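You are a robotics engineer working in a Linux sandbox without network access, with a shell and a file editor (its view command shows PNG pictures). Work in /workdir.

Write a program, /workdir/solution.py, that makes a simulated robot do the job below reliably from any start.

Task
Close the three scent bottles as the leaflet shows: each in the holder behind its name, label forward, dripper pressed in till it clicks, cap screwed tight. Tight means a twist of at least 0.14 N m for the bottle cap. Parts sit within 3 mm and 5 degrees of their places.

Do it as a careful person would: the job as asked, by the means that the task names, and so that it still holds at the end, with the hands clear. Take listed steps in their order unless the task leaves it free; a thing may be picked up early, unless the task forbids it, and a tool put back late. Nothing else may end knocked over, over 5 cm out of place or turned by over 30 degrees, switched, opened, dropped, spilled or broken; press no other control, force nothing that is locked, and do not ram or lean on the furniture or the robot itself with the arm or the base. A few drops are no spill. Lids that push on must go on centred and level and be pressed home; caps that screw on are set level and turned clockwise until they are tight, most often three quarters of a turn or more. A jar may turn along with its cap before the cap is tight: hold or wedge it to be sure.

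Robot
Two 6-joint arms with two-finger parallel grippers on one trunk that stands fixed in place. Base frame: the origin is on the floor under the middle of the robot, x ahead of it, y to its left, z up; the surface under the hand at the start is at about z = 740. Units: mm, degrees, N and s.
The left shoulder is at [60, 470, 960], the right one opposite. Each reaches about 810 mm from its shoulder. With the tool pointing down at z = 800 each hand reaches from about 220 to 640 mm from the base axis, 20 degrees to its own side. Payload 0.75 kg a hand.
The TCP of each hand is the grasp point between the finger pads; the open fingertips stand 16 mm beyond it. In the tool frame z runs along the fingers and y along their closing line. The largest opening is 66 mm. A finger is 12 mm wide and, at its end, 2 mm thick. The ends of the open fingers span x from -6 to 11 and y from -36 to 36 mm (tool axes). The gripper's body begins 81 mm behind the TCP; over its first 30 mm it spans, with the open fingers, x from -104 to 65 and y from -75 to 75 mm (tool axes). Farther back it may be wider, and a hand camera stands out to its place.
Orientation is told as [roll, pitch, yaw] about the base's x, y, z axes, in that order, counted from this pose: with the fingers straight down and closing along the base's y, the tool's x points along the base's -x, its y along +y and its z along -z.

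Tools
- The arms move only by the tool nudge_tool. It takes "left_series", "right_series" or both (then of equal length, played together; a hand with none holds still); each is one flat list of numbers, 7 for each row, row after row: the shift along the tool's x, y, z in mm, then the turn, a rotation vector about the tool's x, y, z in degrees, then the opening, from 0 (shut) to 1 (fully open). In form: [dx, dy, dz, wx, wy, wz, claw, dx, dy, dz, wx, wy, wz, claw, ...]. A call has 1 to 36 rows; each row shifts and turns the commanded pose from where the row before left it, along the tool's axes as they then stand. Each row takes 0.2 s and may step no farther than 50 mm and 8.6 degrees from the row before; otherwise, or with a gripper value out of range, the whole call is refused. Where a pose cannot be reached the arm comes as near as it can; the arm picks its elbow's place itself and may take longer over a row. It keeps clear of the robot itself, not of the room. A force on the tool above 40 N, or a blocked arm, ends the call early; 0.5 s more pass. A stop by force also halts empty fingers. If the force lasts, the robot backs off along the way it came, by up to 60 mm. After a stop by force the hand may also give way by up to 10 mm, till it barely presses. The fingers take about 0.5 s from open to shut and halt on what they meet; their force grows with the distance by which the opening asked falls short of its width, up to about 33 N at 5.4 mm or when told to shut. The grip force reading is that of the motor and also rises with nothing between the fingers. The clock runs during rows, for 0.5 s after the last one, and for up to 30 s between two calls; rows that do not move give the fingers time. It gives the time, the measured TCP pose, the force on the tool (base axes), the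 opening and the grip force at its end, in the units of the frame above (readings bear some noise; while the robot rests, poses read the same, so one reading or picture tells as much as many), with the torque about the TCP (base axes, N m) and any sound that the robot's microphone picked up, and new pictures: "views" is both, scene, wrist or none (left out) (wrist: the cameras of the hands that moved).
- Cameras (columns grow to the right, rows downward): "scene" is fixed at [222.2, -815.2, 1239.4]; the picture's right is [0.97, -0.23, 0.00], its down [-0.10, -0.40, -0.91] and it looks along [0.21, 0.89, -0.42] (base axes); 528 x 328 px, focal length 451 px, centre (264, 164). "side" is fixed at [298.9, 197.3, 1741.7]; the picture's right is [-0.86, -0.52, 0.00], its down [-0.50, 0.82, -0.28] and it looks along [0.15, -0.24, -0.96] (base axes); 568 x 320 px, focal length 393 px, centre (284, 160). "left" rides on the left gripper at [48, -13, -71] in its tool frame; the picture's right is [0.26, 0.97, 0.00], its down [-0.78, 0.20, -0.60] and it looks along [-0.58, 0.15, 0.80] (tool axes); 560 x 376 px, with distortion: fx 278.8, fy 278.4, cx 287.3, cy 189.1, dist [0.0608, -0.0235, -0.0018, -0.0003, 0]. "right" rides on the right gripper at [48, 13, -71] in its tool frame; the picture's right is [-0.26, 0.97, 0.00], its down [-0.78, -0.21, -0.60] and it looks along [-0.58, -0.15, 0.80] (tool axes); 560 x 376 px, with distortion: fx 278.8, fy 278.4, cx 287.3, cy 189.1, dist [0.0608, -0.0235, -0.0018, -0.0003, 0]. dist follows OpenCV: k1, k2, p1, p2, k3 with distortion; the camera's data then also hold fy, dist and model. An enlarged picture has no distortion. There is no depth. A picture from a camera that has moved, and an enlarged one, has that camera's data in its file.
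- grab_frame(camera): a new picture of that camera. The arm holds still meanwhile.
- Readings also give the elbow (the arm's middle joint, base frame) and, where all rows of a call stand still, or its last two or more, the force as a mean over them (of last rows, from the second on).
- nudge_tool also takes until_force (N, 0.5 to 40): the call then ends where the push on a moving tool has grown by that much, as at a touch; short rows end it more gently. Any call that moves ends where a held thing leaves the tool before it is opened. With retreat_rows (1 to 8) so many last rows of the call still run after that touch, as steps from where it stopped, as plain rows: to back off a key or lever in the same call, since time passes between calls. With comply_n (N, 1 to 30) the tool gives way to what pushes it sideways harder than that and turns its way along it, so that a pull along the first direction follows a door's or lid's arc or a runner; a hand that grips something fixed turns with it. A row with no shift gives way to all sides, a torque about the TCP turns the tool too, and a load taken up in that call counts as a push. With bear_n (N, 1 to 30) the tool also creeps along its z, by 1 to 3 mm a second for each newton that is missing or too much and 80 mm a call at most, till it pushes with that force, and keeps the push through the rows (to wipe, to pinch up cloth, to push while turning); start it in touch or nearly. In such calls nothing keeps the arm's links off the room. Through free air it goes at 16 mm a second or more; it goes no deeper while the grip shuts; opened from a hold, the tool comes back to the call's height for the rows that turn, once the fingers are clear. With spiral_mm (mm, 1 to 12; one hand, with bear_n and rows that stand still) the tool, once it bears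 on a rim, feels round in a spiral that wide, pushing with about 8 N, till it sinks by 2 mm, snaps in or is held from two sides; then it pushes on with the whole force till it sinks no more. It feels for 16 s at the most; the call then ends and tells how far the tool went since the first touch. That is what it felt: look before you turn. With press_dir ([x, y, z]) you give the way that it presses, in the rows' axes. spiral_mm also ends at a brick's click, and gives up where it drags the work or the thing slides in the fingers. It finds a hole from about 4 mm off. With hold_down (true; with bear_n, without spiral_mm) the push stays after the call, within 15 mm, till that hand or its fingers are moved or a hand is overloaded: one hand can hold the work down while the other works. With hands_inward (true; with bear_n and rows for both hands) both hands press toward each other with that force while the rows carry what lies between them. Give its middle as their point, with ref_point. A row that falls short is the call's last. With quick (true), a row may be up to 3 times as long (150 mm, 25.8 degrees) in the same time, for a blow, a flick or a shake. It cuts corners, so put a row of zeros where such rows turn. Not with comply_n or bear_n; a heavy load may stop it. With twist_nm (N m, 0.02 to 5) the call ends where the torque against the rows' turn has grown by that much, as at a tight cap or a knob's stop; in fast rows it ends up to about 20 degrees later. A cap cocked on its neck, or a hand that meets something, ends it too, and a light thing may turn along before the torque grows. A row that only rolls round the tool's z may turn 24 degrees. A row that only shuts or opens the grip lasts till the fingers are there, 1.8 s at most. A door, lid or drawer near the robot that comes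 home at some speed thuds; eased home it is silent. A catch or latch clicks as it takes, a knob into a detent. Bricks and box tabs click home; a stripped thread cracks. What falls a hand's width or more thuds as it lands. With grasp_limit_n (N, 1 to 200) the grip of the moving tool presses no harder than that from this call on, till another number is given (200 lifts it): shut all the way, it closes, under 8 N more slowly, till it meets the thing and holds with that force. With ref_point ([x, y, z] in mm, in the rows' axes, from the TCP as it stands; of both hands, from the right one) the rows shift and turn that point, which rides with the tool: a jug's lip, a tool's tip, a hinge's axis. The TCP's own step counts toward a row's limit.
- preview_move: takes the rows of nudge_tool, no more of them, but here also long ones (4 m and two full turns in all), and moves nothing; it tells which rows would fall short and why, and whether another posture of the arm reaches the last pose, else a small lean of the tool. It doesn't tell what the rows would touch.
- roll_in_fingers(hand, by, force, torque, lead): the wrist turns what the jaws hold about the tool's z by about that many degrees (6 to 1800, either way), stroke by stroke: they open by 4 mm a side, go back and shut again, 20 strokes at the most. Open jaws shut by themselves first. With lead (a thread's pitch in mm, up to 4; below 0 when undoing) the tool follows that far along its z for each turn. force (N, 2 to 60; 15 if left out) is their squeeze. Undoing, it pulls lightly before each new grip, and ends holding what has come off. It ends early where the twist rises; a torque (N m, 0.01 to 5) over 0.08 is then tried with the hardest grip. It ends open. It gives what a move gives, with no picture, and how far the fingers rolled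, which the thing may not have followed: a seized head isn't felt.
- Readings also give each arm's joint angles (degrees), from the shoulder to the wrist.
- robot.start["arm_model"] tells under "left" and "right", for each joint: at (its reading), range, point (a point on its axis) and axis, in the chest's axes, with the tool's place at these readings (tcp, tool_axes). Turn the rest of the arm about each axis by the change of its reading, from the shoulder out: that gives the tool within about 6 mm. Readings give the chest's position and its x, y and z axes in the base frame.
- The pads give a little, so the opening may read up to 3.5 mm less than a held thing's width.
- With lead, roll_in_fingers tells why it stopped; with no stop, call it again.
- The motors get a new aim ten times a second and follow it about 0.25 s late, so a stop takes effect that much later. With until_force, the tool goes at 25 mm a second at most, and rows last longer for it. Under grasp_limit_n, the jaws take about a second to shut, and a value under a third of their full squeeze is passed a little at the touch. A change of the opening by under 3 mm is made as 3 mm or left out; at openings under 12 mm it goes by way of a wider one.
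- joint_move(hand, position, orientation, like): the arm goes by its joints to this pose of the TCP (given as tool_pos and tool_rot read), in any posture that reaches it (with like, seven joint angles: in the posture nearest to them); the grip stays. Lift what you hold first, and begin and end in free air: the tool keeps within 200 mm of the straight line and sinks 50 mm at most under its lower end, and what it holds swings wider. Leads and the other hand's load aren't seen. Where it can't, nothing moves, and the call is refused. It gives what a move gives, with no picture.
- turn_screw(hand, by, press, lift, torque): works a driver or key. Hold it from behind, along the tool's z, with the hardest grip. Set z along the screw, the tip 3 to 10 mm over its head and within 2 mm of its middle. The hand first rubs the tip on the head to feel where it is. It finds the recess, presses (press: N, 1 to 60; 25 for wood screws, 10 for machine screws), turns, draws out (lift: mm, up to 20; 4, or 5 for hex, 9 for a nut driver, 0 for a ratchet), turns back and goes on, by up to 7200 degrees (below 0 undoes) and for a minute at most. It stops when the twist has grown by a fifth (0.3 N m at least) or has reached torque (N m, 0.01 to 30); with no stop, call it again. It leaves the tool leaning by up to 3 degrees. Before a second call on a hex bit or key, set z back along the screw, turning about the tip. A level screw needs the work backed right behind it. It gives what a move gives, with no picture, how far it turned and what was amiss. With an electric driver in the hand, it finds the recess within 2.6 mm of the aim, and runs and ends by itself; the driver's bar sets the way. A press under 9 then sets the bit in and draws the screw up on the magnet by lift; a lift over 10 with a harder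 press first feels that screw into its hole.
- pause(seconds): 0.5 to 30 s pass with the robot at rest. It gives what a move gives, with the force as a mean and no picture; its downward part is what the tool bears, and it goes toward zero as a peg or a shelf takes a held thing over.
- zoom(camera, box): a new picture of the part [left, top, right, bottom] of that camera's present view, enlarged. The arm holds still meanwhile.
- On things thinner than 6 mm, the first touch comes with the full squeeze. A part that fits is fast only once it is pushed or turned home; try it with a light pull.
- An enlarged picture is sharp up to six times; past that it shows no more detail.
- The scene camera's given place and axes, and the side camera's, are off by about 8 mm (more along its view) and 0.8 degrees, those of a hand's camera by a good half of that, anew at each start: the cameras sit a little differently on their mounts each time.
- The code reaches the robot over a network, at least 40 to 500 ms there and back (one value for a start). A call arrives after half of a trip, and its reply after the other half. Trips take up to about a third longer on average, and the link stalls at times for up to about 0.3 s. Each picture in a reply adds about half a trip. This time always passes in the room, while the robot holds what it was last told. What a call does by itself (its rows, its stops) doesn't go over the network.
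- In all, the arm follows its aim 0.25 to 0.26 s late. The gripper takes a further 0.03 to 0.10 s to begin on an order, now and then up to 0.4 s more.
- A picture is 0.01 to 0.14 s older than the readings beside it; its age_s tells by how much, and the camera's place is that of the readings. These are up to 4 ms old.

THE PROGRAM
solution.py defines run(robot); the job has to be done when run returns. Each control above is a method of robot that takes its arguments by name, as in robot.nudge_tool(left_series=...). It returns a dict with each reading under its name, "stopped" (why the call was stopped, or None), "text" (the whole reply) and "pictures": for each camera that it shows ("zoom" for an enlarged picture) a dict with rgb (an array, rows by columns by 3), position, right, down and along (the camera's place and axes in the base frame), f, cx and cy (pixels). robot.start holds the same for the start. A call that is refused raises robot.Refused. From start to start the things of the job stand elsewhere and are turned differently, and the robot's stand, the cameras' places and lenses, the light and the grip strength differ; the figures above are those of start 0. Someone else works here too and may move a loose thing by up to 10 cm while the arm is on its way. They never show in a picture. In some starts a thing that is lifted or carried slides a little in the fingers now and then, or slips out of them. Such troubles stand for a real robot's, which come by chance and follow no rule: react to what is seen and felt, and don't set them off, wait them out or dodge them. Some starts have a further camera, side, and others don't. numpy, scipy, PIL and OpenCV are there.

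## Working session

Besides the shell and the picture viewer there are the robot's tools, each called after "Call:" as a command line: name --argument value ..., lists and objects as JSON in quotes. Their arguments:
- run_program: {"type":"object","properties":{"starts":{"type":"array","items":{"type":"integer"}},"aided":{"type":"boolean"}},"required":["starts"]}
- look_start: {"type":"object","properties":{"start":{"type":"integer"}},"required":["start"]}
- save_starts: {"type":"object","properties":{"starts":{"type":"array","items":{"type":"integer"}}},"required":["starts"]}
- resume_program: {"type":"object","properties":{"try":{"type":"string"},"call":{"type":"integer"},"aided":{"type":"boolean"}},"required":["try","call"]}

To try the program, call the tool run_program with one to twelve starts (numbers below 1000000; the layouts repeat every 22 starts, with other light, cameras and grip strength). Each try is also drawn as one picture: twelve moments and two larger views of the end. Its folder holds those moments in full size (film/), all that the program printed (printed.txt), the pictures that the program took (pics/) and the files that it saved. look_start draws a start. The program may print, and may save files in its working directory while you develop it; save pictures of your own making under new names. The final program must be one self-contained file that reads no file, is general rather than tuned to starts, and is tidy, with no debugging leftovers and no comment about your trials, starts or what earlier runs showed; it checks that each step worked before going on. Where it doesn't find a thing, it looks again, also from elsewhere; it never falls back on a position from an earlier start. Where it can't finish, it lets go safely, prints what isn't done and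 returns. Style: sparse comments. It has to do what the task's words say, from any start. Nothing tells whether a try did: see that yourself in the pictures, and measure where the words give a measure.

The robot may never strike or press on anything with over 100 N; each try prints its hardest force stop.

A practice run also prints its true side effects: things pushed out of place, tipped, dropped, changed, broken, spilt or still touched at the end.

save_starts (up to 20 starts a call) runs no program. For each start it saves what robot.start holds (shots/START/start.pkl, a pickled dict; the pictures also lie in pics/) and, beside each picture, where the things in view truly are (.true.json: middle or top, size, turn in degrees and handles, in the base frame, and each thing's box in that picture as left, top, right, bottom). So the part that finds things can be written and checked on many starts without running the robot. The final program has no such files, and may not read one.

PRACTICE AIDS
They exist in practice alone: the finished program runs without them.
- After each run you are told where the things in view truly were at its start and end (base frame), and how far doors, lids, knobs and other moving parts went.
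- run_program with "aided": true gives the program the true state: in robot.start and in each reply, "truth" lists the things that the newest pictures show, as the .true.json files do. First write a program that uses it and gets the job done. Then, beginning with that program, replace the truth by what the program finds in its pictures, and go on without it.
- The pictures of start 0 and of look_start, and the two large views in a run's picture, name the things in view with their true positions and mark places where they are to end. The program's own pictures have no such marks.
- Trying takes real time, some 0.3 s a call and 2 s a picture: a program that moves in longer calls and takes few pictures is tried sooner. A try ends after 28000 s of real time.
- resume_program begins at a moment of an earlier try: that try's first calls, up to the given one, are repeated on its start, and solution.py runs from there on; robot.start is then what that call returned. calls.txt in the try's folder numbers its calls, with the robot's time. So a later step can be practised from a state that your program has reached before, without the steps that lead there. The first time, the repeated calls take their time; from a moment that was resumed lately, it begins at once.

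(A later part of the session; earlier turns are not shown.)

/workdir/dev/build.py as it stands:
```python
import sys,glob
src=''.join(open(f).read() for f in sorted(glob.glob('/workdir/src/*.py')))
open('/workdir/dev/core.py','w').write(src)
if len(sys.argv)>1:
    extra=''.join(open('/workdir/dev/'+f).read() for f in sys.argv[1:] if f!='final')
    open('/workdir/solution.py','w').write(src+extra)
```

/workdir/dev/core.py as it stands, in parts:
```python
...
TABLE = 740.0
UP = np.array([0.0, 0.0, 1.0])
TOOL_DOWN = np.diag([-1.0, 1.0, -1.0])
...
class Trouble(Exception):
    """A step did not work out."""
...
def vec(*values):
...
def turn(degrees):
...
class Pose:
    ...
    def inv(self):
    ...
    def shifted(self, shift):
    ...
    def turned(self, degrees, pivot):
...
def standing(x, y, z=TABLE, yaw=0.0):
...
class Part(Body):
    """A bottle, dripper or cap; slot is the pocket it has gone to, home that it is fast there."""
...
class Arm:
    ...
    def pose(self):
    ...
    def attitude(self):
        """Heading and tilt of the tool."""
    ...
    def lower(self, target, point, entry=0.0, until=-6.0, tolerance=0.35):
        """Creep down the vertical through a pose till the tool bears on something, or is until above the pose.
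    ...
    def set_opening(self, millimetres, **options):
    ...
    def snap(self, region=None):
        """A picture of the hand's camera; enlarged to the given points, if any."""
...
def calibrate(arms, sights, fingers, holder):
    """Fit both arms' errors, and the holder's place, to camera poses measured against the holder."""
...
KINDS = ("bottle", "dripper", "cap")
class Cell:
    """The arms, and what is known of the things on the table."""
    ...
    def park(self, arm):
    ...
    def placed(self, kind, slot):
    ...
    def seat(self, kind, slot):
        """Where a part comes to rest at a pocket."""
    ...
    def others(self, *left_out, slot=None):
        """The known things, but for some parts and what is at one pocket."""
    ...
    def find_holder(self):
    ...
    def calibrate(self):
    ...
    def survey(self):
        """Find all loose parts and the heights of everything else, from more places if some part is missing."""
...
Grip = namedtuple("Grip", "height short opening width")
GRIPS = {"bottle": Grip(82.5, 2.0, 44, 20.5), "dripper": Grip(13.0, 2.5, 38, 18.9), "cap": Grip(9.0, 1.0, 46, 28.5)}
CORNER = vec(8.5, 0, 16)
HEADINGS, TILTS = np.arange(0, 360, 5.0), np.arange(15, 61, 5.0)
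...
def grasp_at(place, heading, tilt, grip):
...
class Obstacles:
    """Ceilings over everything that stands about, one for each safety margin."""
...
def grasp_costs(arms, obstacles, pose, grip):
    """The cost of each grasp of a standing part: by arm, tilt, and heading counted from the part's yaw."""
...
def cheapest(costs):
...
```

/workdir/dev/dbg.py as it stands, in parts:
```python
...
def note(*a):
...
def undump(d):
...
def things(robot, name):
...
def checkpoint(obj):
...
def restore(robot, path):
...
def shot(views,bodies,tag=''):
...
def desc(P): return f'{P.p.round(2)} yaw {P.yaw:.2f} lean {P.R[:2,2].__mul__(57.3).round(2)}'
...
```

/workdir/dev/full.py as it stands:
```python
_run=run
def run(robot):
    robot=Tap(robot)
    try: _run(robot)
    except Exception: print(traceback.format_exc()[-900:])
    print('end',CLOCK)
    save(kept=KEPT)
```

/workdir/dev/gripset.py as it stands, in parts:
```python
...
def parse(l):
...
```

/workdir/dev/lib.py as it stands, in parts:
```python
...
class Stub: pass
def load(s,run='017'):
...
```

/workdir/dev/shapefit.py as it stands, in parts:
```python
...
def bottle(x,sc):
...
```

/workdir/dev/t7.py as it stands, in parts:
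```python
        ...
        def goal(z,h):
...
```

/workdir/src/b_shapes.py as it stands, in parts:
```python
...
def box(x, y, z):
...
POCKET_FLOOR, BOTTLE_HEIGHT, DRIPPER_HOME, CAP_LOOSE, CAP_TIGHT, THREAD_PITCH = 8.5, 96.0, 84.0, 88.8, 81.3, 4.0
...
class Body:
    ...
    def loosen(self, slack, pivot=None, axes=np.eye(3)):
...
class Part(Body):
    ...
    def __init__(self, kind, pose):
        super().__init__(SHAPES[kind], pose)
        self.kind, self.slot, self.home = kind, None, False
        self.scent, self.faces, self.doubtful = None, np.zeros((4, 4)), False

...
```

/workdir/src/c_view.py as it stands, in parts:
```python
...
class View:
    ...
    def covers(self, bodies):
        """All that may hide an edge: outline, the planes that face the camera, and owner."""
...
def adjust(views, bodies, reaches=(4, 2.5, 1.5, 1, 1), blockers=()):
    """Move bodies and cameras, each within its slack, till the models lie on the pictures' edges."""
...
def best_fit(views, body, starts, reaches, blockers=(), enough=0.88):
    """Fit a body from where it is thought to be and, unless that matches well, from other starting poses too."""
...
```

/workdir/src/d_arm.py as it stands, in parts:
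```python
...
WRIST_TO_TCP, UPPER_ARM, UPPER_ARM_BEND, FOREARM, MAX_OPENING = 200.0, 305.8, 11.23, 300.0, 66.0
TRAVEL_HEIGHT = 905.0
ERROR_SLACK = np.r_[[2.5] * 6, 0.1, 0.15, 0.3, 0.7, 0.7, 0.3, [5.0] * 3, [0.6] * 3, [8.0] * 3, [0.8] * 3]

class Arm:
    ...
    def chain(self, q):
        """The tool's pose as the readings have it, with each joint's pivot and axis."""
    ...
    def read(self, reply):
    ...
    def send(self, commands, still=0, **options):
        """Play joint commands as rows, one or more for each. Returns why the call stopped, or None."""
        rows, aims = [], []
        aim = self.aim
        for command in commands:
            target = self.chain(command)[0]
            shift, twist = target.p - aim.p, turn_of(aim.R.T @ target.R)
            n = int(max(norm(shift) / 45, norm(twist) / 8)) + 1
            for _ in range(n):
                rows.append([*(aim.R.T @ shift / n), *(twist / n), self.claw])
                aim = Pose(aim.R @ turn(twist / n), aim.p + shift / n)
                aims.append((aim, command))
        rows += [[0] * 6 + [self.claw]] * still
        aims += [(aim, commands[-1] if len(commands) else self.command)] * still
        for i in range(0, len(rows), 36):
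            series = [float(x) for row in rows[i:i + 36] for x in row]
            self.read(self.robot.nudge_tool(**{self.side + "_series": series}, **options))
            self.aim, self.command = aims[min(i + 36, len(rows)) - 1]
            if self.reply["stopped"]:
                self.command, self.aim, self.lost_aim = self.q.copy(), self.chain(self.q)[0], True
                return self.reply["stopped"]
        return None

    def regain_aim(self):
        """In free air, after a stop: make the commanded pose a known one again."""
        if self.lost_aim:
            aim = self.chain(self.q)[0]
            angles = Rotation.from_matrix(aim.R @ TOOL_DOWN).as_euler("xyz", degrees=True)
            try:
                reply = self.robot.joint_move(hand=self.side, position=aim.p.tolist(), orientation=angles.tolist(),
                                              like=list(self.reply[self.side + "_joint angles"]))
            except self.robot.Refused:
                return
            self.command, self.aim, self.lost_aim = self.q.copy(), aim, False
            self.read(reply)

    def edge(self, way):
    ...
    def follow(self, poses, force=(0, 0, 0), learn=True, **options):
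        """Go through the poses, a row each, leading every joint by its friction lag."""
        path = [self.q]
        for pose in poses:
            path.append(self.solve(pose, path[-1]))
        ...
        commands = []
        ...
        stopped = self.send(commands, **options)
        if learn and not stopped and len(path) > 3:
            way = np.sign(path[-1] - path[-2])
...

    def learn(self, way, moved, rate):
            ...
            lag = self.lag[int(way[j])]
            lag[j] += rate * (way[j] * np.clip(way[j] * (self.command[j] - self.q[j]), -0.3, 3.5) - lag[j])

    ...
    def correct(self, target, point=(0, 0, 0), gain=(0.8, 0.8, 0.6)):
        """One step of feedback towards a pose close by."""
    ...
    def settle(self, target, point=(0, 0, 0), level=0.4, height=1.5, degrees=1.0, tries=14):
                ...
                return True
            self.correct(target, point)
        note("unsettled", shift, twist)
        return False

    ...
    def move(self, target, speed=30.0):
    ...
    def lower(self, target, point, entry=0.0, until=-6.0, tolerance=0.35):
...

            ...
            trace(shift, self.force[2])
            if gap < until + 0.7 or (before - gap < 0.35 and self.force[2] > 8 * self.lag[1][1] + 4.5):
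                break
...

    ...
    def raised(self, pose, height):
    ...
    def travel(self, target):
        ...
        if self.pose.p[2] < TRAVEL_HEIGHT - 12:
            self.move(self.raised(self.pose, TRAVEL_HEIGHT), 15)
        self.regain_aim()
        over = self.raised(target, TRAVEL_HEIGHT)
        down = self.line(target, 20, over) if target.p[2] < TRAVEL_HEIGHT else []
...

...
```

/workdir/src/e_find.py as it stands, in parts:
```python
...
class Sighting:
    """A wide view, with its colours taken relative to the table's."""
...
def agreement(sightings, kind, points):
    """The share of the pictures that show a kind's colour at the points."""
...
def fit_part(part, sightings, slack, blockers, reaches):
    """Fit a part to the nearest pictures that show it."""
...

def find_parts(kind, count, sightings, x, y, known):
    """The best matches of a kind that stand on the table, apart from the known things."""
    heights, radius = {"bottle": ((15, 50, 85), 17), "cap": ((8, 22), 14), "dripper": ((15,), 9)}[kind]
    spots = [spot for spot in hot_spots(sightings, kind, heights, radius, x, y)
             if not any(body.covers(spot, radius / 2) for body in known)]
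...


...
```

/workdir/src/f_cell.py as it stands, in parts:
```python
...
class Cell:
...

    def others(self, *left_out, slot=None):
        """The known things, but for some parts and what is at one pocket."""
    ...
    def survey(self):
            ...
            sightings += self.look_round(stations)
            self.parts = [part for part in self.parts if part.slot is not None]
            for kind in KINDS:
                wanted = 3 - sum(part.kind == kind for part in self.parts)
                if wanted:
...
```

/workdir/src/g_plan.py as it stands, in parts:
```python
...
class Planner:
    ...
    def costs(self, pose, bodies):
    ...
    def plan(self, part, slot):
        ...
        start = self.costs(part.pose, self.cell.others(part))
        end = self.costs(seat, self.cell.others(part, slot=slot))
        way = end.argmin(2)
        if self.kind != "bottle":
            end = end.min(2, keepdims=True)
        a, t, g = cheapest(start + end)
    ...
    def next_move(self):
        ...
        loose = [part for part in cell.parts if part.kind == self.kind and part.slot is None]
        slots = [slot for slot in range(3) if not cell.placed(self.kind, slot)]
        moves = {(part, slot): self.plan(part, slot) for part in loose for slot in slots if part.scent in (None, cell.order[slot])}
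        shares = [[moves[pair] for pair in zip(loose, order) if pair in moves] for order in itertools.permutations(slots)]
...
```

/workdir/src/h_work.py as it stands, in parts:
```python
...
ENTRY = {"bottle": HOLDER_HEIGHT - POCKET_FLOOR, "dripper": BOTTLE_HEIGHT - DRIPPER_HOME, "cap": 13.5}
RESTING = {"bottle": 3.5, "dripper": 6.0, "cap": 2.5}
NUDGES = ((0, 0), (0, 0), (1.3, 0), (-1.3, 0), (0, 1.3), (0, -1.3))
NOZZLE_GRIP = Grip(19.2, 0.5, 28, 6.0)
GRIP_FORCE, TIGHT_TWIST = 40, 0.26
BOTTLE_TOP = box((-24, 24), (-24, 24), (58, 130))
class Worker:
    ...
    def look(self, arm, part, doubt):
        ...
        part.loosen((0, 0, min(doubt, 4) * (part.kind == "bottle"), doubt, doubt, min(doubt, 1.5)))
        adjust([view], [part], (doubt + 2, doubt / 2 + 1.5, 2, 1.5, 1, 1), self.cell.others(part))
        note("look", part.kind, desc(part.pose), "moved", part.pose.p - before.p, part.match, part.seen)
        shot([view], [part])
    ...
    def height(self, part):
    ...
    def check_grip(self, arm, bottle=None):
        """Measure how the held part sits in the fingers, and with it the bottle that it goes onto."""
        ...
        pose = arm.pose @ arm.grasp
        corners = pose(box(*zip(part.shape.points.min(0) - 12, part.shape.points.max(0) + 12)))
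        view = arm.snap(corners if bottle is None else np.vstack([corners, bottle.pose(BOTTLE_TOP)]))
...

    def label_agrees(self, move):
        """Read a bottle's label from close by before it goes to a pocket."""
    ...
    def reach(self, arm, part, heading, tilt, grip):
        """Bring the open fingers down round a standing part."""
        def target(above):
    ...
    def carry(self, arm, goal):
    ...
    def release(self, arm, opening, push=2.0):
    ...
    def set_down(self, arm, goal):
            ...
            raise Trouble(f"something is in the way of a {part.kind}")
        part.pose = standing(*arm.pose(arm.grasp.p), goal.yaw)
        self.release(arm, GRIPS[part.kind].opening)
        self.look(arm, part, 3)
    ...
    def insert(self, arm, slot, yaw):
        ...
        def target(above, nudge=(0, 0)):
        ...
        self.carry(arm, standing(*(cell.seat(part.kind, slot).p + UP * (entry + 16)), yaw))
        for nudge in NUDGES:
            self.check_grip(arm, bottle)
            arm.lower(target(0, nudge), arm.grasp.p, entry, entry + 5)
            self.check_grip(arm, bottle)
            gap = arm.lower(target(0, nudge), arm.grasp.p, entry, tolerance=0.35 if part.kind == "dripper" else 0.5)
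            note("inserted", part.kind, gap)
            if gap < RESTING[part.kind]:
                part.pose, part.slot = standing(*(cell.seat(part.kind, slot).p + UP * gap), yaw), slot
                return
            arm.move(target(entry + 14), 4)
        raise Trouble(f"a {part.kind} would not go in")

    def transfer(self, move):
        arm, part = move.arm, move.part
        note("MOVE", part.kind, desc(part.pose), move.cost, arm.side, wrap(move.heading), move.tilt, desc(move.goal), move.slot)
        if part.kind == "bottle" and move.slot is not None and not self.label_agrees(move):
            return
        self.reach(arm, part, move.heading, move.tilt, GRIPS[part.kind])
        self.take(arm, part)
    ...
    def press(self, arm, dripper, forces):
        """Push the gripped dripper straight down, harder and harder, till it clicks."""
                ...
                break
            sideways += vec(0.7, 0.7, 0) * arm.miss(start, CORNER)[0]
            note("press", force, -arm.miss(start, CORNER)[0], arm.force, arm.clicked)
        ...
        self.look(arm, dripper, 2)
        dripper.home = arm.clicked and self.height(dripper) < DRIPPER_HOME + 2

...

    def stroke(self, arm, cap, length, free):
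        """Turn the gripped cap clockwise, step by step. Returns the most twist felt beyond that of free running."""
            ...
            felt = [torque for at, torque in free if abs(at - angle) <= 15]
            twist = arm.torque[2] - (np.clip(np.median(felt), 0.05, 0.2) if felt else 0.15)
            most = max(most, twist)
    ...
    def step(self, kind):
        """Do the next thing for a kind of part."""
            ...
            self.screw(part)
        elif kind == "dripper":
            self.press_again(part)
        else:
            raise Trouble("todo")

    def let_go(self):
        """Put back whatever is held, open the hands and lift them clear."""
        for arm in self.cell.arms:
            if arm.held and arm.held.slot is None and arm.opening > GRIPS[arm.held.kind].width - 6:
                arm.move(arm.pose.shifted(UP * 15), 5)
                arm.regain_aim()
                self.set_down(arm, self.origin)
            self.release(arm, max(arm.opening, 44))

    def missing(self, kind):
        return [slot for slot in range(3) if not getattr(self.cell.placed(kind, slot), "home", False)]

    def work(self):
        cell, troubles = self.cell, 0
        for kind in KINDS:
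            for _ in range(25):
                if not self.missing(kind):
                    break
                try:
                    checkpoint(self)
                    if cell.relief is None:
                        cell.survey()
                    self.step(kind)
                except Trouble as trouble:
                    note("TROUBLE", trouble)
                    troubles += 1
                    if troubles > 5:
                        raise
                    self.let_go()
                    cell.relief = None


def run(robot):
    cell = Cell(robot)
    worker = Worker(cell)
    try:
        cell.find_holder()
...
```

View /workdir/runs/020_start53/film.png

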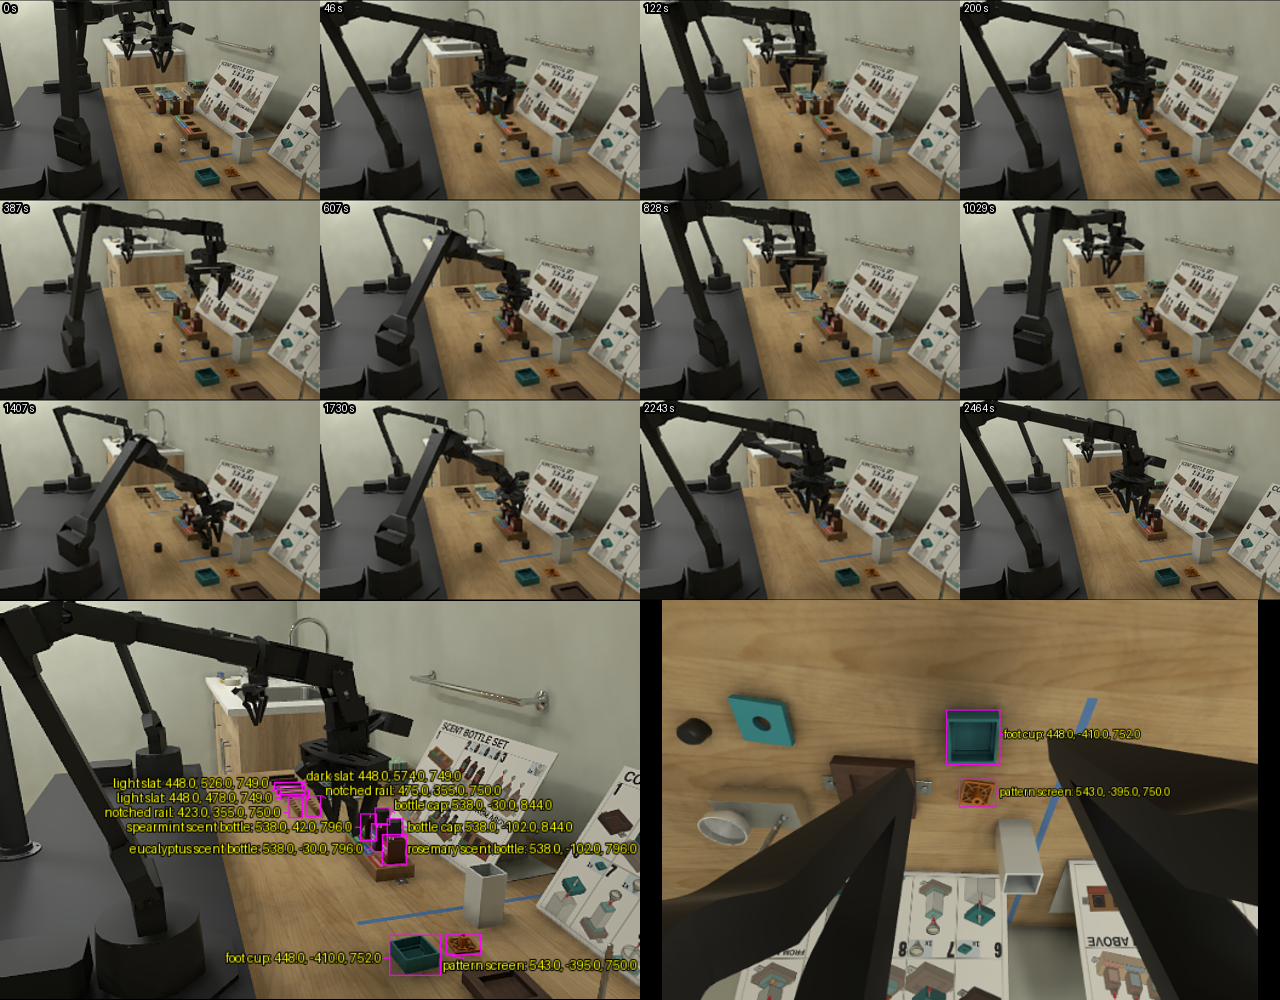

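```bash
cd /workdir && cat runs/020_start53/printed.txt; grep -h "TEXT" runs/020_start*/notes.txt | sed -E 's/^\[[^]]*\] //; s/[-0-9.]+/N/g' | sort | uniq -c | sort -rn | cut -c1-420 | head -30
```

```text
[346s #258] TROUBLE the left arm was stopped: stopped in row 16 (left hand): the held thing left the tool; the commanded pose is now the measured one
[752s #584] TROUBLE a dripper would not go in
[963s #750] TROUBLE a dripper would not go in
[1188s #932] TROUBLE a dripper would not go in
{'bottle': [], 'dripper': [], 'cap': []}
end [2464.0, 1814]
     27 TEXT nudge_tool ['heard: snap']
      3 TEXT nudge_tool ["right hand out of reach, approached as far as the arm can: row N (row N: the arm can't take that pose from this posture; short by N mm and N degrees)"]
      2 TEXT nudge_tool ['stopped in row N (right hand): the force on the tool passed its limit at N N (the readings are from after the stop); the commanded pose is now the measured one']
      1 TEXT nudge_tool ['stopped in row N (left hand): the held thing left the tool; the commanded pose is now the measured one']
      1 TEXT nudge_tool ['stopped in row N (left hand): the force on the tool passed its limit at N N (the readings are from after the stop); the commanded pose is now the measured one']
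      1 TEXT nudge_tool ["left hand out of reach, approached as far as the arm can: row N (row N: the arm can't take that pose from this posture; short by N mm and N degrees)"]
```

```bash
cd /workdir && cp -r src /tmp/src_v020 && python3 - <<'EOF'
import re
def sub(path, old, new, n=1):
    s=open(path).read(); assert s.count(old)>=1, (path, old); assert n!=1 or s.count(old)==1,(path,old,s.count(old))
    open(path,'w').write(s.replace(old,new))
p='src/d_arm.py'
sub(p,'''TRAVEL_HEIGHT = 905.0
''','''TRAVEL_HEIGHT, TOUCH_FORCE = 905.0, 8.5
MOST_LAG = vec(0.6, 3.2, 1.2, 0.9, 0.9, 0.9)
''')
sub(p,'''        rows, aims = [], []
        aim = self.aim
''','''        if self.lost_aim:
            self.regain_aim()
        rows, aims = [], []
        aim = self.aim
''')
sub(p,'''            if self.reply["stopped"]:
                self.command, self.aim, self.lost_aim = self.q.copy(), self.chain(self.q)[0], True
                return self.reply["stopped"]
        return None
''','''            if self.reply["stopped"] or "out of reach" in self.reply["text"]:
                self.command, self.aim, self.lost_aim = self.q.copy(), self.chain(self.q)[0], True
                return self.reply["stopped"] or ("out of reach" if i + 36 < len(rows) else None)
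        return None
''')
sub(p,'''        """In free air, after a stop: make the commanded pose a known one again."""
        if self.lost_aim:
            aim = self.chain(self.q)[0]
            angles = Rotation.from_matrix(aim.R @ TOOL_DOWN).as_euler("xyz", degrees=True)
            try:
                reply = self.robot.joint_move(hand=self.side, position=aim.p.tolist(), orientation=angles.tolist(),
                                              like=list(self.reply[self.side + "_joint angles"]))
            except self.robot.Refused:
                return
            self.command, self.aim, self.lost_aim = self.q.copy(), aim, False
            self.read(reply)
''','''        """Make the commanded pose a known one again: the one that the arm is in."""
        aim = self.chain(self.q)[0]
        angles = Rotation.from_matrix(aim.R @ TOOL_DOWN).as_euler("xyz", degrees=True)
        try:
            reply = self.robot.joint_move(hand=self.side, position=aim.p.tolist(), orientation=angles.tolist(),
                                          like=list(self.reply[self.side + "_joint angles"]))
        except self.robot.Refused:
            note("joint_move refused")
            return
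        self.command, self.aim, self.lost_aim = self.q.copy(), aim, False
        self.read(reply)
''')
sub(p,"if learn and not stopped and len(path) > 3:","if learn and not self.lost_aim and len(path) > 3:")
sub(p,"np.clip(way[j] * (self.command[j] - self.q[j]), -0.3, 3.5)","np.clip(way[j] * (self.command[j] - self.q[j]), -0.3, MOST_LAG[j])")
sub(p,'''            self.correct(target, point)
        note("unsettled", shift, twist)''','''            if self.force[2] > 14:
                raise Trouble(f"the {self.side} hand has met something")
            self.correct(target, point)
        note("unsettled", shift, twist)''')
sub(p,"self.force[2] > 8 * self.lag[1][1] + 4.5","self.force[2] > TOUCH_FORCE")
sub(p,'''            self.move(self.raised(self.pose, TRAVEL_HEIGHT), 15)
        self.regain_aim()
''','''            self.move(self.raised(self.pose, TRAVEL_HEIGHT), 15)
            self.regain_aim()
''')
EOF
grep -h "press \|inserted\|gauge dripper" runs/020_start4[6-9]/notes.txt | cut -c1-150 | head -70
```

```text
[235s #161] inserted bottle -0.66
[308s #217] inserted bottle -0.24
[388s #275] inserted bottle 0.4
[470s #335] inserted dripper 2.22
[472s #336] press 6 [-2.57 -0.36 -0.25] [-7.  -5.4  8.2] False
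[473s #337] press 9 [-1.53 -0.23 -1.41] [ 4.4  8.3 13.6] True
[479s #342] gauge dripper 84.81 [ 539.29 -100.82  831.9 ] yaw 55.00 lean [-0.1   0.01] [-0.3   0.27 -0.48] 0.78 40 0.79
[545s #386] inserted dripper 2.13
[546s #387] press 6 [-2.74  1.68 -0.73] [-8.9  7.6  8.9] False
[547s #388] press 9 [-2.31  1.92 -0.81] [-2.8  2.  12.3] False
[548s #389] press 12 [-1.3   1.93 -0.91] [-2.3  0.5 15.5] False
[550s #390] press 15 [-1.19  1.71 -0.9 ] [-6.8  6.6 14.6] False
[551s #391] press 18 [-1.19  0.58 -1.12] [ 4.5 -2.8 23.1] False
[558s #396] gauge dripper 85.05 [538.66  43.08 833.9 ] yaw 65.00 lean [-0.35  0.09] [-0.38 -0.01  0.2 ] 0.98 45 0.89
[564s #401] gauge dripper 85.1 [538.12  42.83 834.49] yaw 65.00 lean [-0.36  0.16] [-0.53 -0.21  0.54] 1.0 57 0.98
[570s #405] gauge dripper 84.9 [538.87  42.78 834.1 ] yaw 65.00 lean [-0.36  0.18] [ 0.74 -0.06 -0.19] 0.93 47 0.82
[574s #409] gauge dripper 84.94 [538.63  42.6  833.93] yaw 65.00 lean [-0.12  0.2 ] [-0.18 -0.14 -0.21] 0.95 46 0.92
[577s #411] press 6 [-2.04  1.17 -2.41] [-4.4  3.1  7.3] False
[578s #412] press 9 [-1.81  1.9  -3.72] [-2.6  0.7  8.9] False
[580s #413] press 12 [-2.69  2.22 -7.11] [-1.9  1.6 10.1] False
[581s #414] press 15 [-2.63  2.13 -7.31] [-7.2  5.6 11.7] False
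[582s #415] press 18 [-2.53  2.08 -7.52] [ 3.  -3.2 17. ] False
[583s #416] press 21 [-1.    1.74 -7.6 ] [-5.9  3.6 16.5] False
[585s #417] press 23 [-1.88  1.81 -7.62] [ 2.5 -2.8 22.3] False
[586s #418] press 25 [-1.65  1.4  -7.71] [ 0.7 -0.7 20.3] False
[587s #419] press 27 [-1.43  1.32 -7.91] [-8.6  7.  23.1] False
[588s #420] press 29 [-1.6   1.24 -8.01] [ 1.9 -1.1 26.2] False
[595s #425] gauge dripper 85.06 [539.04  43.29 833.95] yaw 65.00 lean [-0.24  0.22] [ 0.34  0.61 -0.11] 0.96 44 0.88
[603s #430] gauge dripper 85.19 [538.59  43.26 834.45] yaw 65.00 lean [-0.39  0.22] [-0.47 -0.03  0.38] 1.0 56 0.98
[608s #434] gauge dripper 85.16 [538.68  43.   834.15] yaw 65.00 lean [-0.19  0.25] [ 0.14 -0.23 -0.27] 0.78 43 0.89
[618s #443] gauge dripper 85.18 [538.66  43.02 834.16] yaw 65.00 lean [-0.4   0.11] [-0.04  0.06 -0.01] 0.94 45 0.89
[622s #445] press 6 [-0.56  0.27 -0.42] [ 7.9 -6.5 11.1] False
[624s #446] press 9 [-0.77  0.43 -0.51] [ 0.5 -0.8 11.4] False
[625s #447] press 12 [-1.92  1.54 -0.7 ] [-3.7  1.7 13.2] False
[626s #448] press 15 [-2.06  1.78 -0.7 ] [-6.1  3.6 13.6] False
[627s #449] press 18 [-1.66  1.45 -1.63] [-0.3 -1.5 16.8] True
[633s #454] gauge dripper 84.24 [538.25  43.16 833.17] yaw 65.00 lean [-0.39  0.  ] [-0.32  0.26 -0.06] 1.0 47 0.89
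[706s #505] inserted dripper 1.35
[707s #506] press 6 [-0.46 -1.16 -0.2 ] [-5.4 -2.3 10.4] False
[708s #507] press 9 [-0.73 -1.32 -1.07] [ 9.7  7.6 15.4] True
[714s #512] gauge dripper 84.21 [539.61 -29.43 832.33] yaw 65.00 lean [-0.47 -0.06] [ 0.01  0.23 -0.01] 0.98 44 0.87
[782s #562] inserted cap 0.53
[1116s #769] inserted cap -0.65
[1521s #1037] inserted cap 12.56
[1560s #1073] inserted cap -0.77
[183s #153] inserted bottle 0.47
[252s #215] inserted bottle 0.54
[352s #305] inserted bottle 0.04
[406s #352] inserted dripper 2.37
[406s #353] press 6 [-1.49 -1.11 -0.42] [-4.3 -2.9 11. ] False
[408s #354] press 9 [-1.73 -1.24 -0.53] [-6.  -5.4 12.2] False
[408s #355] press 12 [-1.82 -1.28 -0.61] [-3.2 -1.8 15.9] False
[410s #356] press 15 [-2.39 -1.36 -0.72] [-10.8  -6.7  15.8] False
[411s #357] press 18 [-1.82 -1.4  -1.71] [-9.3 -6.4 17.3] True
[416s #362] gauge dripper 84.54 [ 542.1  -101.53  831.98] yaw -55.00 lean [-0.24  0.01] [ 0.18  0.14 -0.51] 0.97 38 0.79
[474s #412] inserted dripper 1.43
[475s #413] press 6 [-1.88  0.74 -1.16] [-1.4  1.4  7.8] True
[480s #418] gauge dripper 84.12 [541.42  42.57 832.97] yaw -40.00 lean [-0.39  0.01] [-0.16 -0.13  0.26] 0.94 40 0.8
[530s #458] inserted dripper 0.86
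[531s #459] press 6 [-0.34 -1.35  0.38] [-9.  -4.6  8.8] False
[532s #460] press 9 [-1.33 -1.54 -0.94] [-8.4 -6.3 11.2] True
[537s #465] gauge dripper 84.16 [541.25 -30.59 832.37] yaw -35.00 lean [-0.37  0.05] [-0.64 -0.69 -0.03] 0.78 41 0.89
[599s #520] inserted cap 1.12
[1021s #887] inserted cap -0.02
[1437s #1192] inserted cap 0.07
[251s #179] inserted bottle 18.71
[286s #216] inserted bottle -0.77
[369s #282] inserted bottle 0.56
[442s #343] inserted bottle 0.11
[527s #415] inserted dripper 2.52
```

```bash
cd /workdir && cat > /tmp/ed.py <<'EOF'
def sub(path, old, new, n=1):
    s=open(path).read(); assert s.count(old)>=1, (path, old); assert n!=1 or s.count(old)==1,(path,old,s.count(old))
    open(path,'w').write(s.replace(old,new))
def between(path, a, b, new):
    s=open(path).read(); i=s.index(a); j=s.index(b,i) if b else len(s)
    open(path,'w').write(s[:i]+new+s[j:])
EOF
cp /tmp/ed.py dev/ed.py && python3 - <<'EOF'
exec(open('/workdir/dev/ed.py').read())
p='src/h_work.py'
sub(p,'"cap": 2.5}','"cap": 5.0}')
sub(p,'NOZZLE_GRIP = Grip(19.2, 0.5, 28, 6.0)','FLANGE_TOP, ASTRIDE = 18.0, Grip(22.5, 0.5, 28, 12.0)')
sub(p,'''        adjust([view], [part], (doubt + 2, doubt / 2 + 1.5, 2, 1.5, 1, 1), self.cell.others(part))
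''','''        spins = (0, -6, 6) if part.kind == "bottle" else (0,)
        shifts = box(*[(0, -1.3 * doubt, 1.3 * doubt)] * 2, (0,))
        starts = [before.turned(UP * spin, before.p).shifted(shift) for spin in spins for shift in shifts]
        best_fit([view], part, starts, (doubt / 2 + 2, 2.5, 2, 1.5, 1, 1), self.cell.others(part))
''')
between(p,'''        corners = pose(box(*zip(part.shape''','''    def label_agrees''','''        corners = pose(box(*zip(part.shape.points.min(0) - vec(12, 12, 16), part.shape.points.max(0) + 12)))
        view = arm.snap(corners if bottle is None else np.vstack([corners, bottle.pose(BOTTLE_TOP)]))
        if abs(arm.opening - GRIPS[part.kind].width) > 3.5:
            raise Trouble(f"a {part.kind} is not in the fingers as it should be")
        tool, axes = arm.pose, turn(UP * arm.attitude[0])
        part.pose = tool @ arm.grasp
        part.loosen((0.5, 3, 1.5 * (part.kind == "bottle"), 2, 0.4, 2), arm.grasp.inv()(CORNER), axes)
        starts = [part.pose.turned(axes[:, 1] * swing, tool(CORNER)).shifted(axes @ slide)
                  for swing in (0, -6, 6, -14, 14) for slide in box((0, -4, 4), (0,), (0, -4, 4, -8, -12))]
        best_fit([view], part, starts, (3, 2, 1.5, 1, 0.7), self.cell.others(part))
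        note("grip", part.kind, desc(part.pose), "slid", part.pose.p - arm.pose(arm.grasp.p), part.match, part.seen, arm.opening, arm.grip)
        if part.match < 0.5:
            shot([view], [part])
            raise Trouble(f"a {part.kind} has shifted in the fingers")
        arm.grasp = tool.inv() @ part.pose
        if bottle:
            before = bottle.pose
            bottle.loosen((0, 0, 2, 1.5, 1.5, 0.6))
            adjust([view], [bottle], (4, 3, 2, 1.5, 1, 0.7), self.cell.others(bottle))
            note("  under it", bottle.pose.p, bottle.pose.p - before.p, bottle.match, bottle.seen)
            if bottle.match < 0.5:
                bottle.pose = before
        shot([view], [part] + [bottle] * bool(bottle))

''')
sub(p,'''        part.pose = standing(*arm.pose(arm.grasp.p), goal.yaw)
        self.release''','''        part.pose = standing(*arm.pose(arm.grasp.p), goal.yaw)
        self.release''')
between(p,'''        for nudge in NUDGES:''','''    def transfer''','''        self.check_grip(arm, bottle)
        arm.lower(target(0), arm.grasp.p, entry, entry + 5)
        for attempt, nudge in enumerate(NUDGES):
            self.check_grip(arm, bottle)
            caught = part.kind == "cap" and attempt > 0 and bottle.match < 0.5
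            if caught:
                gap = arm.lower(arm.pose.shifted(-UP * (entry + 5)), arm.grasp.p, -50)
            else:
                gap = arm.lower(target(0, nudge), arm.grasp.p, entry, tolerance=0.35 if part.kind == "dripper" else 0.5)
            note("inserted", part.kind, gap, caught)
            if caught or gap < RESTING[part.kind]:
                part.pose, part.slot = standing(*(cell.seat(part.kind, slot).p + UP * gap), yaw), slot
                return
            arm.move(target(entry + 6), 4)
        raise Trouble(f"a {part.kind} would not go in")

''')
sub(p,"sideways += vec(0.7, 0.7, 0)","sideways += vec(0.35, 0.35, 0)")
between(p,'''        dripper.home = arm.clicked and''','''    def stroke''','''        dripper.pushes += 1
        dripper.home = self.height(dripper) < DRIPPER_HOME + (2 if arm.clicked else 0.8 if dripper.pushes > 3 else -9)

    def press_again(self, dripper):
        """Press on the dripper's flange from above, with its nozzle between the fingertips."""
        obstacles = Obstacles(self.cell.relief, self.cell.others(slot=dripper.slot))
        a, t, g = cheapest(grasp_costs(self.cell.arms, obstacles, standing(*dripper.pose.p), ASTRIDE))
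        arm = self.cell.arms[a]
        self.reach(arm, dripper, HEADINGS[g], TILTS[t], ASTRIDE)
        arm.set_opening(ASTRIDE.width)
        arm.clicked = False
        p, R = grasp_at(dripper.pose.p, HEADINGS[g], TILTS[t], ASTRIDE._replace(height=FLANGE_TOP))
        gap = arm.lower(Pose(R, p), CORNER, 2.0, -3.0, 0.7)
        note("astride", gap, arm.opening)
        self.press(arm, dripper, (9, 12, 15, 18, 21, 24, 27, 30, 32, 34, 36) if gap > -2.3 else ())

''')
sub(p,"np.clip(np.median(felt), 0.05, 0.2)","np.clip(np.median(felt), 0.05, 0.35)")
between(p,'''        elif kind == "dripper":
            self.press_again''',None,'''        else:
            self.press_again(part)

    def put_back(self, arm):
        """Take the held part back to where it stood, or else straight down, till it rests on something."""
        try:
            arm.move(arm.pose.shifted(UP * 15), 5)
            self.carry(arm, self.origin.shifted(UP * 25))
        except Trouble:
            pass
        if arm.opening > 4:
            bottom = (arm.pose @ arm.grasp)(arm.held.shape.points)[:, 2].min()
            arm.lower(arm.pose.shifted(UP * (TABLE - bottom)), CORNER, -50, -8.0)

    def let_go(self):
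        """Put back whatever is held, and open the hands."""
        for arm in self.cell.arms:
            arm.read(self.cell.robot.pause(seconds=0.5))
            if arm.held and arm.held.slot is None and arm.opening > 4:
                try:
                    self.put_back(arm)
                except Trouble:
                    pass
            if arm.held or arm.opening < 44:
                self.release(arm, max(arm.opening + 15, 44), 0)

    def missing(self, kind):
        return [slot for slot in range(3) if not getattr(self.cell.placed(kind, slot), "home", False)]

    def work(self):
        cell, troubles = self.cell, 0
        for kind in KINDS:
            for _ in range(30):
                if not self.missing(kind):
                    break
                try:
                    checkpoint(self)
                    if cell.relief is None:
                        cell.survey()
                    self.step(kind)
                except Trouble as trouble:
                    note("TROUBLE", trouble)
                    self.let_go()
                    troubles += 1
                    if troubles > 10:
                        raise
                    cell.relief = None


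def run(robot):
    cell = Cell(robot)
    worker = Worker(cell)
    try:
        cell.find_holder()
        cell.calibrate()
        worker.work()
    except Trouble as trouble:
        print("Stopped:", trouble)
    for arm in cell.arms:
        cell.park(arm)
    print({kind: worker.missing(kind) for kind in KINDS})
''')
sub('src/b_shapes.py','self.kind, self.slot, self.home = kind, None, False','self.kind, self.slot, self.home, self.pushes = kind, None, False, 0')
EOF
sed -n 1,30p dev/gripset.py; cat dev/mont.py; python3 - <<'EOF'
import pickle
L=pickle.load(open('/workdir/runs/020_start53/log.pkl','rb'))
for n,kw,r,p in L['rec'][255:262]:
    print(n,{k:v for k,v in r.items() if k in('left_opening','left_finger_force','stopped','left_tool_pos')})
t=[r['truth'] for n,kw,r,p in L['rec'] if r.get('truth')]
print(t[20][:3])
EOF
```

```text
exec(open('/workdir/dev/lib.py').read())
import glob,re,json,os
from PIL import Image
def parse(l):
    m=re.search(r'\[([^\[\]]*)\] yaw (\S+) lean \[(.*?)\]',l);p=vec(*m[1].split());a=vec(*m[3].split())/57.3
    z=np.r_[a,np.sqrt(1-a@a)];return Pose(turn(np.degrees(np.cross(UP,z)))@turn(UP*float(m[2])),p)
out=[]
for run in sorted(glob.glob('/workdir/runs/020_start*')+glob.glob('/workdir/runs/018_start*')):
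    rec=pickle.load(open(run+'/log.pkl','rb'))['rec']
    zs=sorted(glob.glob(run+'/pics/*_zoom.png'),key=lambda f:int(os.path.basename(f).split('_')[0]))
    zi={i+1:f for i,f in zip([i for i,r in enumerate(rec) if r[0]=='zoom'],zs)}
    for l in open(run+'/notes.txt'):
        n=int(re.search(r'#(\d+)',l)[1])
        if 'CHECKPOINT' in l: w=restore(Stub(),f'{run}/state{n}.pkl');seq=None
        if '] look' in l: last=parse(l);seq=None
        if '] grip' in l and n in zi:
            kind=l.split()[3];side=rec[n-1][1]['camera'];arm=w.cell.arms[side=='right'];arm.read(rec[n-2][2])
            T=[t for t in rec[n-1][2].get('truth',[]) if {'bottle':'scent'}.get(kind,kind) in t['name']]
            fit=parse(l);T=min(T,key=lambda t:norm(t['centre']-fit(SHAPES[kind].middle)),default=None)
            if seq is None:
                seq=dict(run=run[-11:],kind=kind,first=last,scent=[k for k in range(3) if T and SCENTS[k] in T['name']],items=[]);out.append(seq)
            b=re.findall(r'\[([^\[\]]*)\] [\d.]+$',l.strip())
            seq['items'].append(dict(n=n,file=zi[n],pic=rec[n-1][3]['zoom'],tool=arm.pose,camera=arm.camera,opening=arm.opening,heading=arm.attitude[0],fit=fit,
              match=float(re.search(r'slid \[.*?\] (\S+)',l)[1]),truth=T,holder=w.cell.holder.pose))
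pickle.dump([{**s,'first':(s['first'].R,s['first'].p),'items':[{k:(v.R,v.p) if isinstance(v,Pose) else v for k,v in it.items()} for it in s['items']]} for s in out],open('/workdir/dev/gripset.pkl','wb'))
print(len(out),sum(len(s['items']) for s in out))
import sys,pickle,numpy as np,cv2
def mont(ims,cols,scale=1):
    h=max(i.shape[0] for i in ims); w=max(i.shape[1] for i in ims)
    rows=(len(ims)+cols-1)//cols
    o=np.zeros((rows*h,cols*w,3),np.uint8)
    for k,i in enumerate(ims):
        o[k//cols*h:k//cols*h+i.shape[0],k%cols*w:k%cols*w+i.shape[1]]=i
    return cv2.resize(o,None,fx=scale,fy=scale,interpolation=cv2.INTER_CUBIC) if scale!=1 else o
if __name__=='__main__':
    out=sys.argv[1];cols=int(sys.argv[2]);sc=float(sys.argv[3])
    cv2.imwrite(out,mont([cv2.imread(f) for f in sys.argv[4:]],cols,sc))
pause {'stopped': None, 'left_tool_pos': [599.8, 167.9, 852.6], 'left_opening': 20.2, 'left_finger_force': 29.8}
zoom {'stopped': None}
nudge_tool {'stopped': 'stopped in row 16 (left hand): the held thing left the tool; the commanded pose is now the measured one', 'left_tool_pos': [503.2, 133.9, 860.1], 'left_opening': 0.0, 'left_finger_force': 23.2}
nudge_tool {'stopped': None, 'left_tool_pos': [503.4, 135.0, 859.6], 'left_opening': 0.0, 'left_finger_force': 23.7}
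nudge_tool {'stopped': None, 'left_tool_pos': [503.1, 134.9, 859.4], 'left_opening': 43.5, 'left_finger_force': 0.0}
nudge_tool {'stopped': None, 'left_tool_pos': [502.9, 135.0, 859.2], 'left_opening': 43.5, 'left_finger_force': 0.0}
nudge_tool {'stopped': None, 'left_tool_pos': [503.7, 136.2, 910.7], 'left_opening': 43.5, 'left_finger_force': 0.0}
[{'name': 'spearmint scent bottle', 'centre': [531.0, 175.0, 788.0], 'size': [40.0, 40.0, 96.0], 'yaw': -78.0, 'tilt': 0, 'foot_top_z': [740.0, 836.0]}, {'name': 'eucalyptus scent bottle', 'centre': [601.0, 163.0, 788.0], 'size': [40.0, 40.0, 96.0], 'yaw': 126.0, 'tilt': 0, 'foot_top_z': [740.0, 836.0]}, {'name': 'rosemary scent bottle', 'centre': [464.0, 205.0, 788.0], 'size': [40.0, 40.0, 96.0], 'yaw': -80.0, 'tilt': 0, 'foot_top_z': [740.0, 836.0]}]
```

```bash
cd /workdir && python3 - <<'EOF'
exec(open('/workdir/dev/ed.py').read())
p='src/h_work.py'
sub(p,'''            if arm.held or arm.opening < 44:
                self.release(arm, max(arm.opening + 15, 44), 0)''','''            if arm.claw < 0.3:
                self.release(arm, max(arm.opening + 15, 44), 0)''')
p='src/e_find.py'
sub(p,'''def find_parts(kind, count, sightings, x, y, known):
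    """The best matches of a kind that stand on the table, apart from the known things."""
    heights, radius = {"bottle": ((15, 50, 85), 17), "cap": ((8, 22), 14), "dripper": ((15,), 9)}[kind]
''','''PROBES = {"bottle": ((15, 50, 85), 17), "cap": ((8, 22), 14), "dripper": ((15,), 9)}


def find_seated(kind, seat, sightings, known):
    """The part of a kind that the pictures show at a seat, if any."""
    part = Part(kind, seat)
    fit_part(part, sightings, (0, 0, 0, 1.5, 1.5, 2), known, (4, 3, 2, 1.5))
    colour = agreement(sightings, kind, part.pose(np.outer(PROBES[kind][0], UP))).mean()
    note("seat", kind, desc(part.pose), part.match, colour)
    return part if part.match > 0.5 and colour > 0.4 else None


def find_parts(kind, count, sightings, x, y, known):
    """The best matches of a kind that stand on the table, apart from the known things."""
    heights, radius = PROBES[kind]
''')
p='src/f_cell.py'
sub(p,'''            self.parts = [part for part in self.parts if part.slot is not None]
            for kind in KINDS:
''','''            self.parts = [part for part in self.parts if part.home]
            for kind in KINDS:
                for slot in self.open_seats(kind):
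                    part = find_seated(kind, self.seat(kind, slot), sightings, self.others())
                    if part:
                        part.slot = None if kind == "bottle" else slot
                        self.parts.append(part)
''')
sub(p,'''    def others(self''','''    def open_seats(self, kind):
        """The pockets at which a part of this kind is the next to go in."""
        below = KINDS[:KINDS.index(kind)]
        return [slot for slot in range(3) if not self.placed(kind, slot) and all(self.placed(k, slot) for k in below)]

    def others(self''')
p='src/g_plan.py'
sub(p,'''        slots = [slot for slot in range(3) if not cell.placed(self.kind, slot)]
''','''        slots = cell.open_seats(self.kind)
''')
sub(p,'''        end = self.costs(seat, self.cell.others(part, slot=slot))
''','''        end = self.costs(seat, self.cell.others(part, slot=slot))
        if any(other.slot is None and other.covers(seat.p, 5) for other in self.cell.parts if other is not part):
            end += np.inf
''')
EOF
python3 dev/build.py && cat > dev/seat1.py <<'EOF'
exec(open('/workdir/dev/lib.py').read())
import glob,re
for run in sys.argv[1:]:
    run='/workdir/runs/'+run
    L=pickle.load(open(run+'/log.pkl','rb'));lines=open(run+'/notes.txt').read().split('\n')
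    cps=[int(re.search(r'#(\d+)',l)[1]) for l in lines if 'CHECKPOINT' in l]
    surveys=[n for n in cps if restore(Stub(),f'{run}/state{n}.pkl').cell.relief is None]
    for n,kept in zip(surveys,L['kept']):
        c=restore(Stub(),f'{run}/state{n}.pkl').cell
        S=[Sighting(undump(d),c.holder) for d in kept];allp=c.parts
        print(run[-11:],n)
        for k,kind in enumerate(KINDS):
            for slot in range(3):
                c.parts=[p for p in allp if p.slot is not None and not(p.slot==slot and KINDS.index(p.kind)>=k)]
                if slot not in c.open_seats(kind): continue
                there=[p.kind for p in allp if p.slot==slot and KINDS.index(p.kind)>=k]
                if len(there)>1: continue
                note=lambda *a: print('  ',there,*a[1:])
                find_seated(kind,c.seat(kind,slot),S,c.others())
EOF
grep -c TROUBLE runs/020*/notes.txt; python3 dev/seat1.py 020_start46 020_start47 020_start48 020_start49 020_start51 020_start53 020_start54 | awk '{ if ($1 ~ /start/) print; else print $1,$2,$(NF-1),$NF}' | sed -E 's/(\.[0-9]{2})[0-9]+/\1/g' | paste -sd' ' | sed 's/020_/\n020_/g'
```

```text
runs/020_start46/notes.txt:0
runs/020_start47/notes.txt:1
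runs/020_start48/notes.txt:1
runs/020_start49/notes.txt:2
runs/020_start50/notes.txt:1
runs/020_start51/notes.txt:1
runs/020_start52/notes.txt:1
runs/020_start53/notes.txt:4
runs/020_start54/notes.txt:0
runs/020_start55/notes.txt:0

020_start46 82 [] bottle 0.21 0.14 [] bottle 0.12 0.16 [] bottle 0.19 0.03 
020_start47 82 [] bottle 0.14 0.13 [] bottle 0.23 0.20 [] bottle 0.23 0.02 
020_start47 1123 ['dripper'] dripper 0.90 0.94 [] cap 0.27 0.00 ['cap'] cap 0.80 0.93 ['cap'] cap 0.83 0.94 
020_start48 82 [] bottle 0.26 0.10 [] bottle 0.21 0.14 [] bottle 0.21 0.00 
020_start49 82 [] bottle 0.17 0.05 [] bottle 0.28 0.08 [] bottle 0.16 0.03 
020_start49 829 ['dripper'] dripper 0.92 0.94 ['dripper'] dripper 0.92 0.95 [] cap 0.23 0.00 [] cap 0.24 0.11 ['cap'] cap 0.81 0.94 
020_start49 1289 ['cap'] cap 0.80 0.94 ['cap'] cap 0.82 0.94 ['cap'] cap 0.77 0.91 
020_start51 82 [] bottle 0.19 0.10 [] bottle 0.24 0.13 [] bottle 0.20 0.05 
020_start53 82 [] bottle 0.20 0.16 [] bottle 0.26 0.07 [] bottle 0.20 0.01 
020_start53 261 ['bottle'] bottle 0.73 0.76 [] bottle 0.25 0.34 ['bottle'] bottle 0.77 0.84 [] dripper 0.77 6.67e-05 [] dripper 0.63 0.0 
020_start53 601 ['bottle'] bottle 0.75 0.80 ['bottle'] bottle 0.77 0.64 [] dripper 0.78 0.0 [] dripper 0.85 0.0 ['dripper'] dripper 0.95 0.94 [] cap 0.27 0.0 
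020_start53 765 ['bottle'] bottle 0.77 0.77 ['bottle'] bottle 0.75 0.64 [] dripper 0.76 0.0 [] dripper 0.9 0.0 ['dripper'] dripper 0.93 0.94 [] cap 0.31 0.0 
020_start53 950 ['bottle'] bottle 0.78 0.76 ['bottle'] bottle 0.76 0.64 [] dripper 0.81 0.0 [] dripper 0.85 0.0 ['dripper'] dripper 0.90 0.94 [] cap 0.33 0.00 
020_start54 82 [] bottle 0.25 0.08 [] bottle 0.26 0.09 [] bottle 0.17 0.02
```

```bash
cd /workdir && python3 dev/build.py dbg.py full.py && python3 -c "import ast;ast.parse(open('solution.py').read())"
```

```text
(no output)
```

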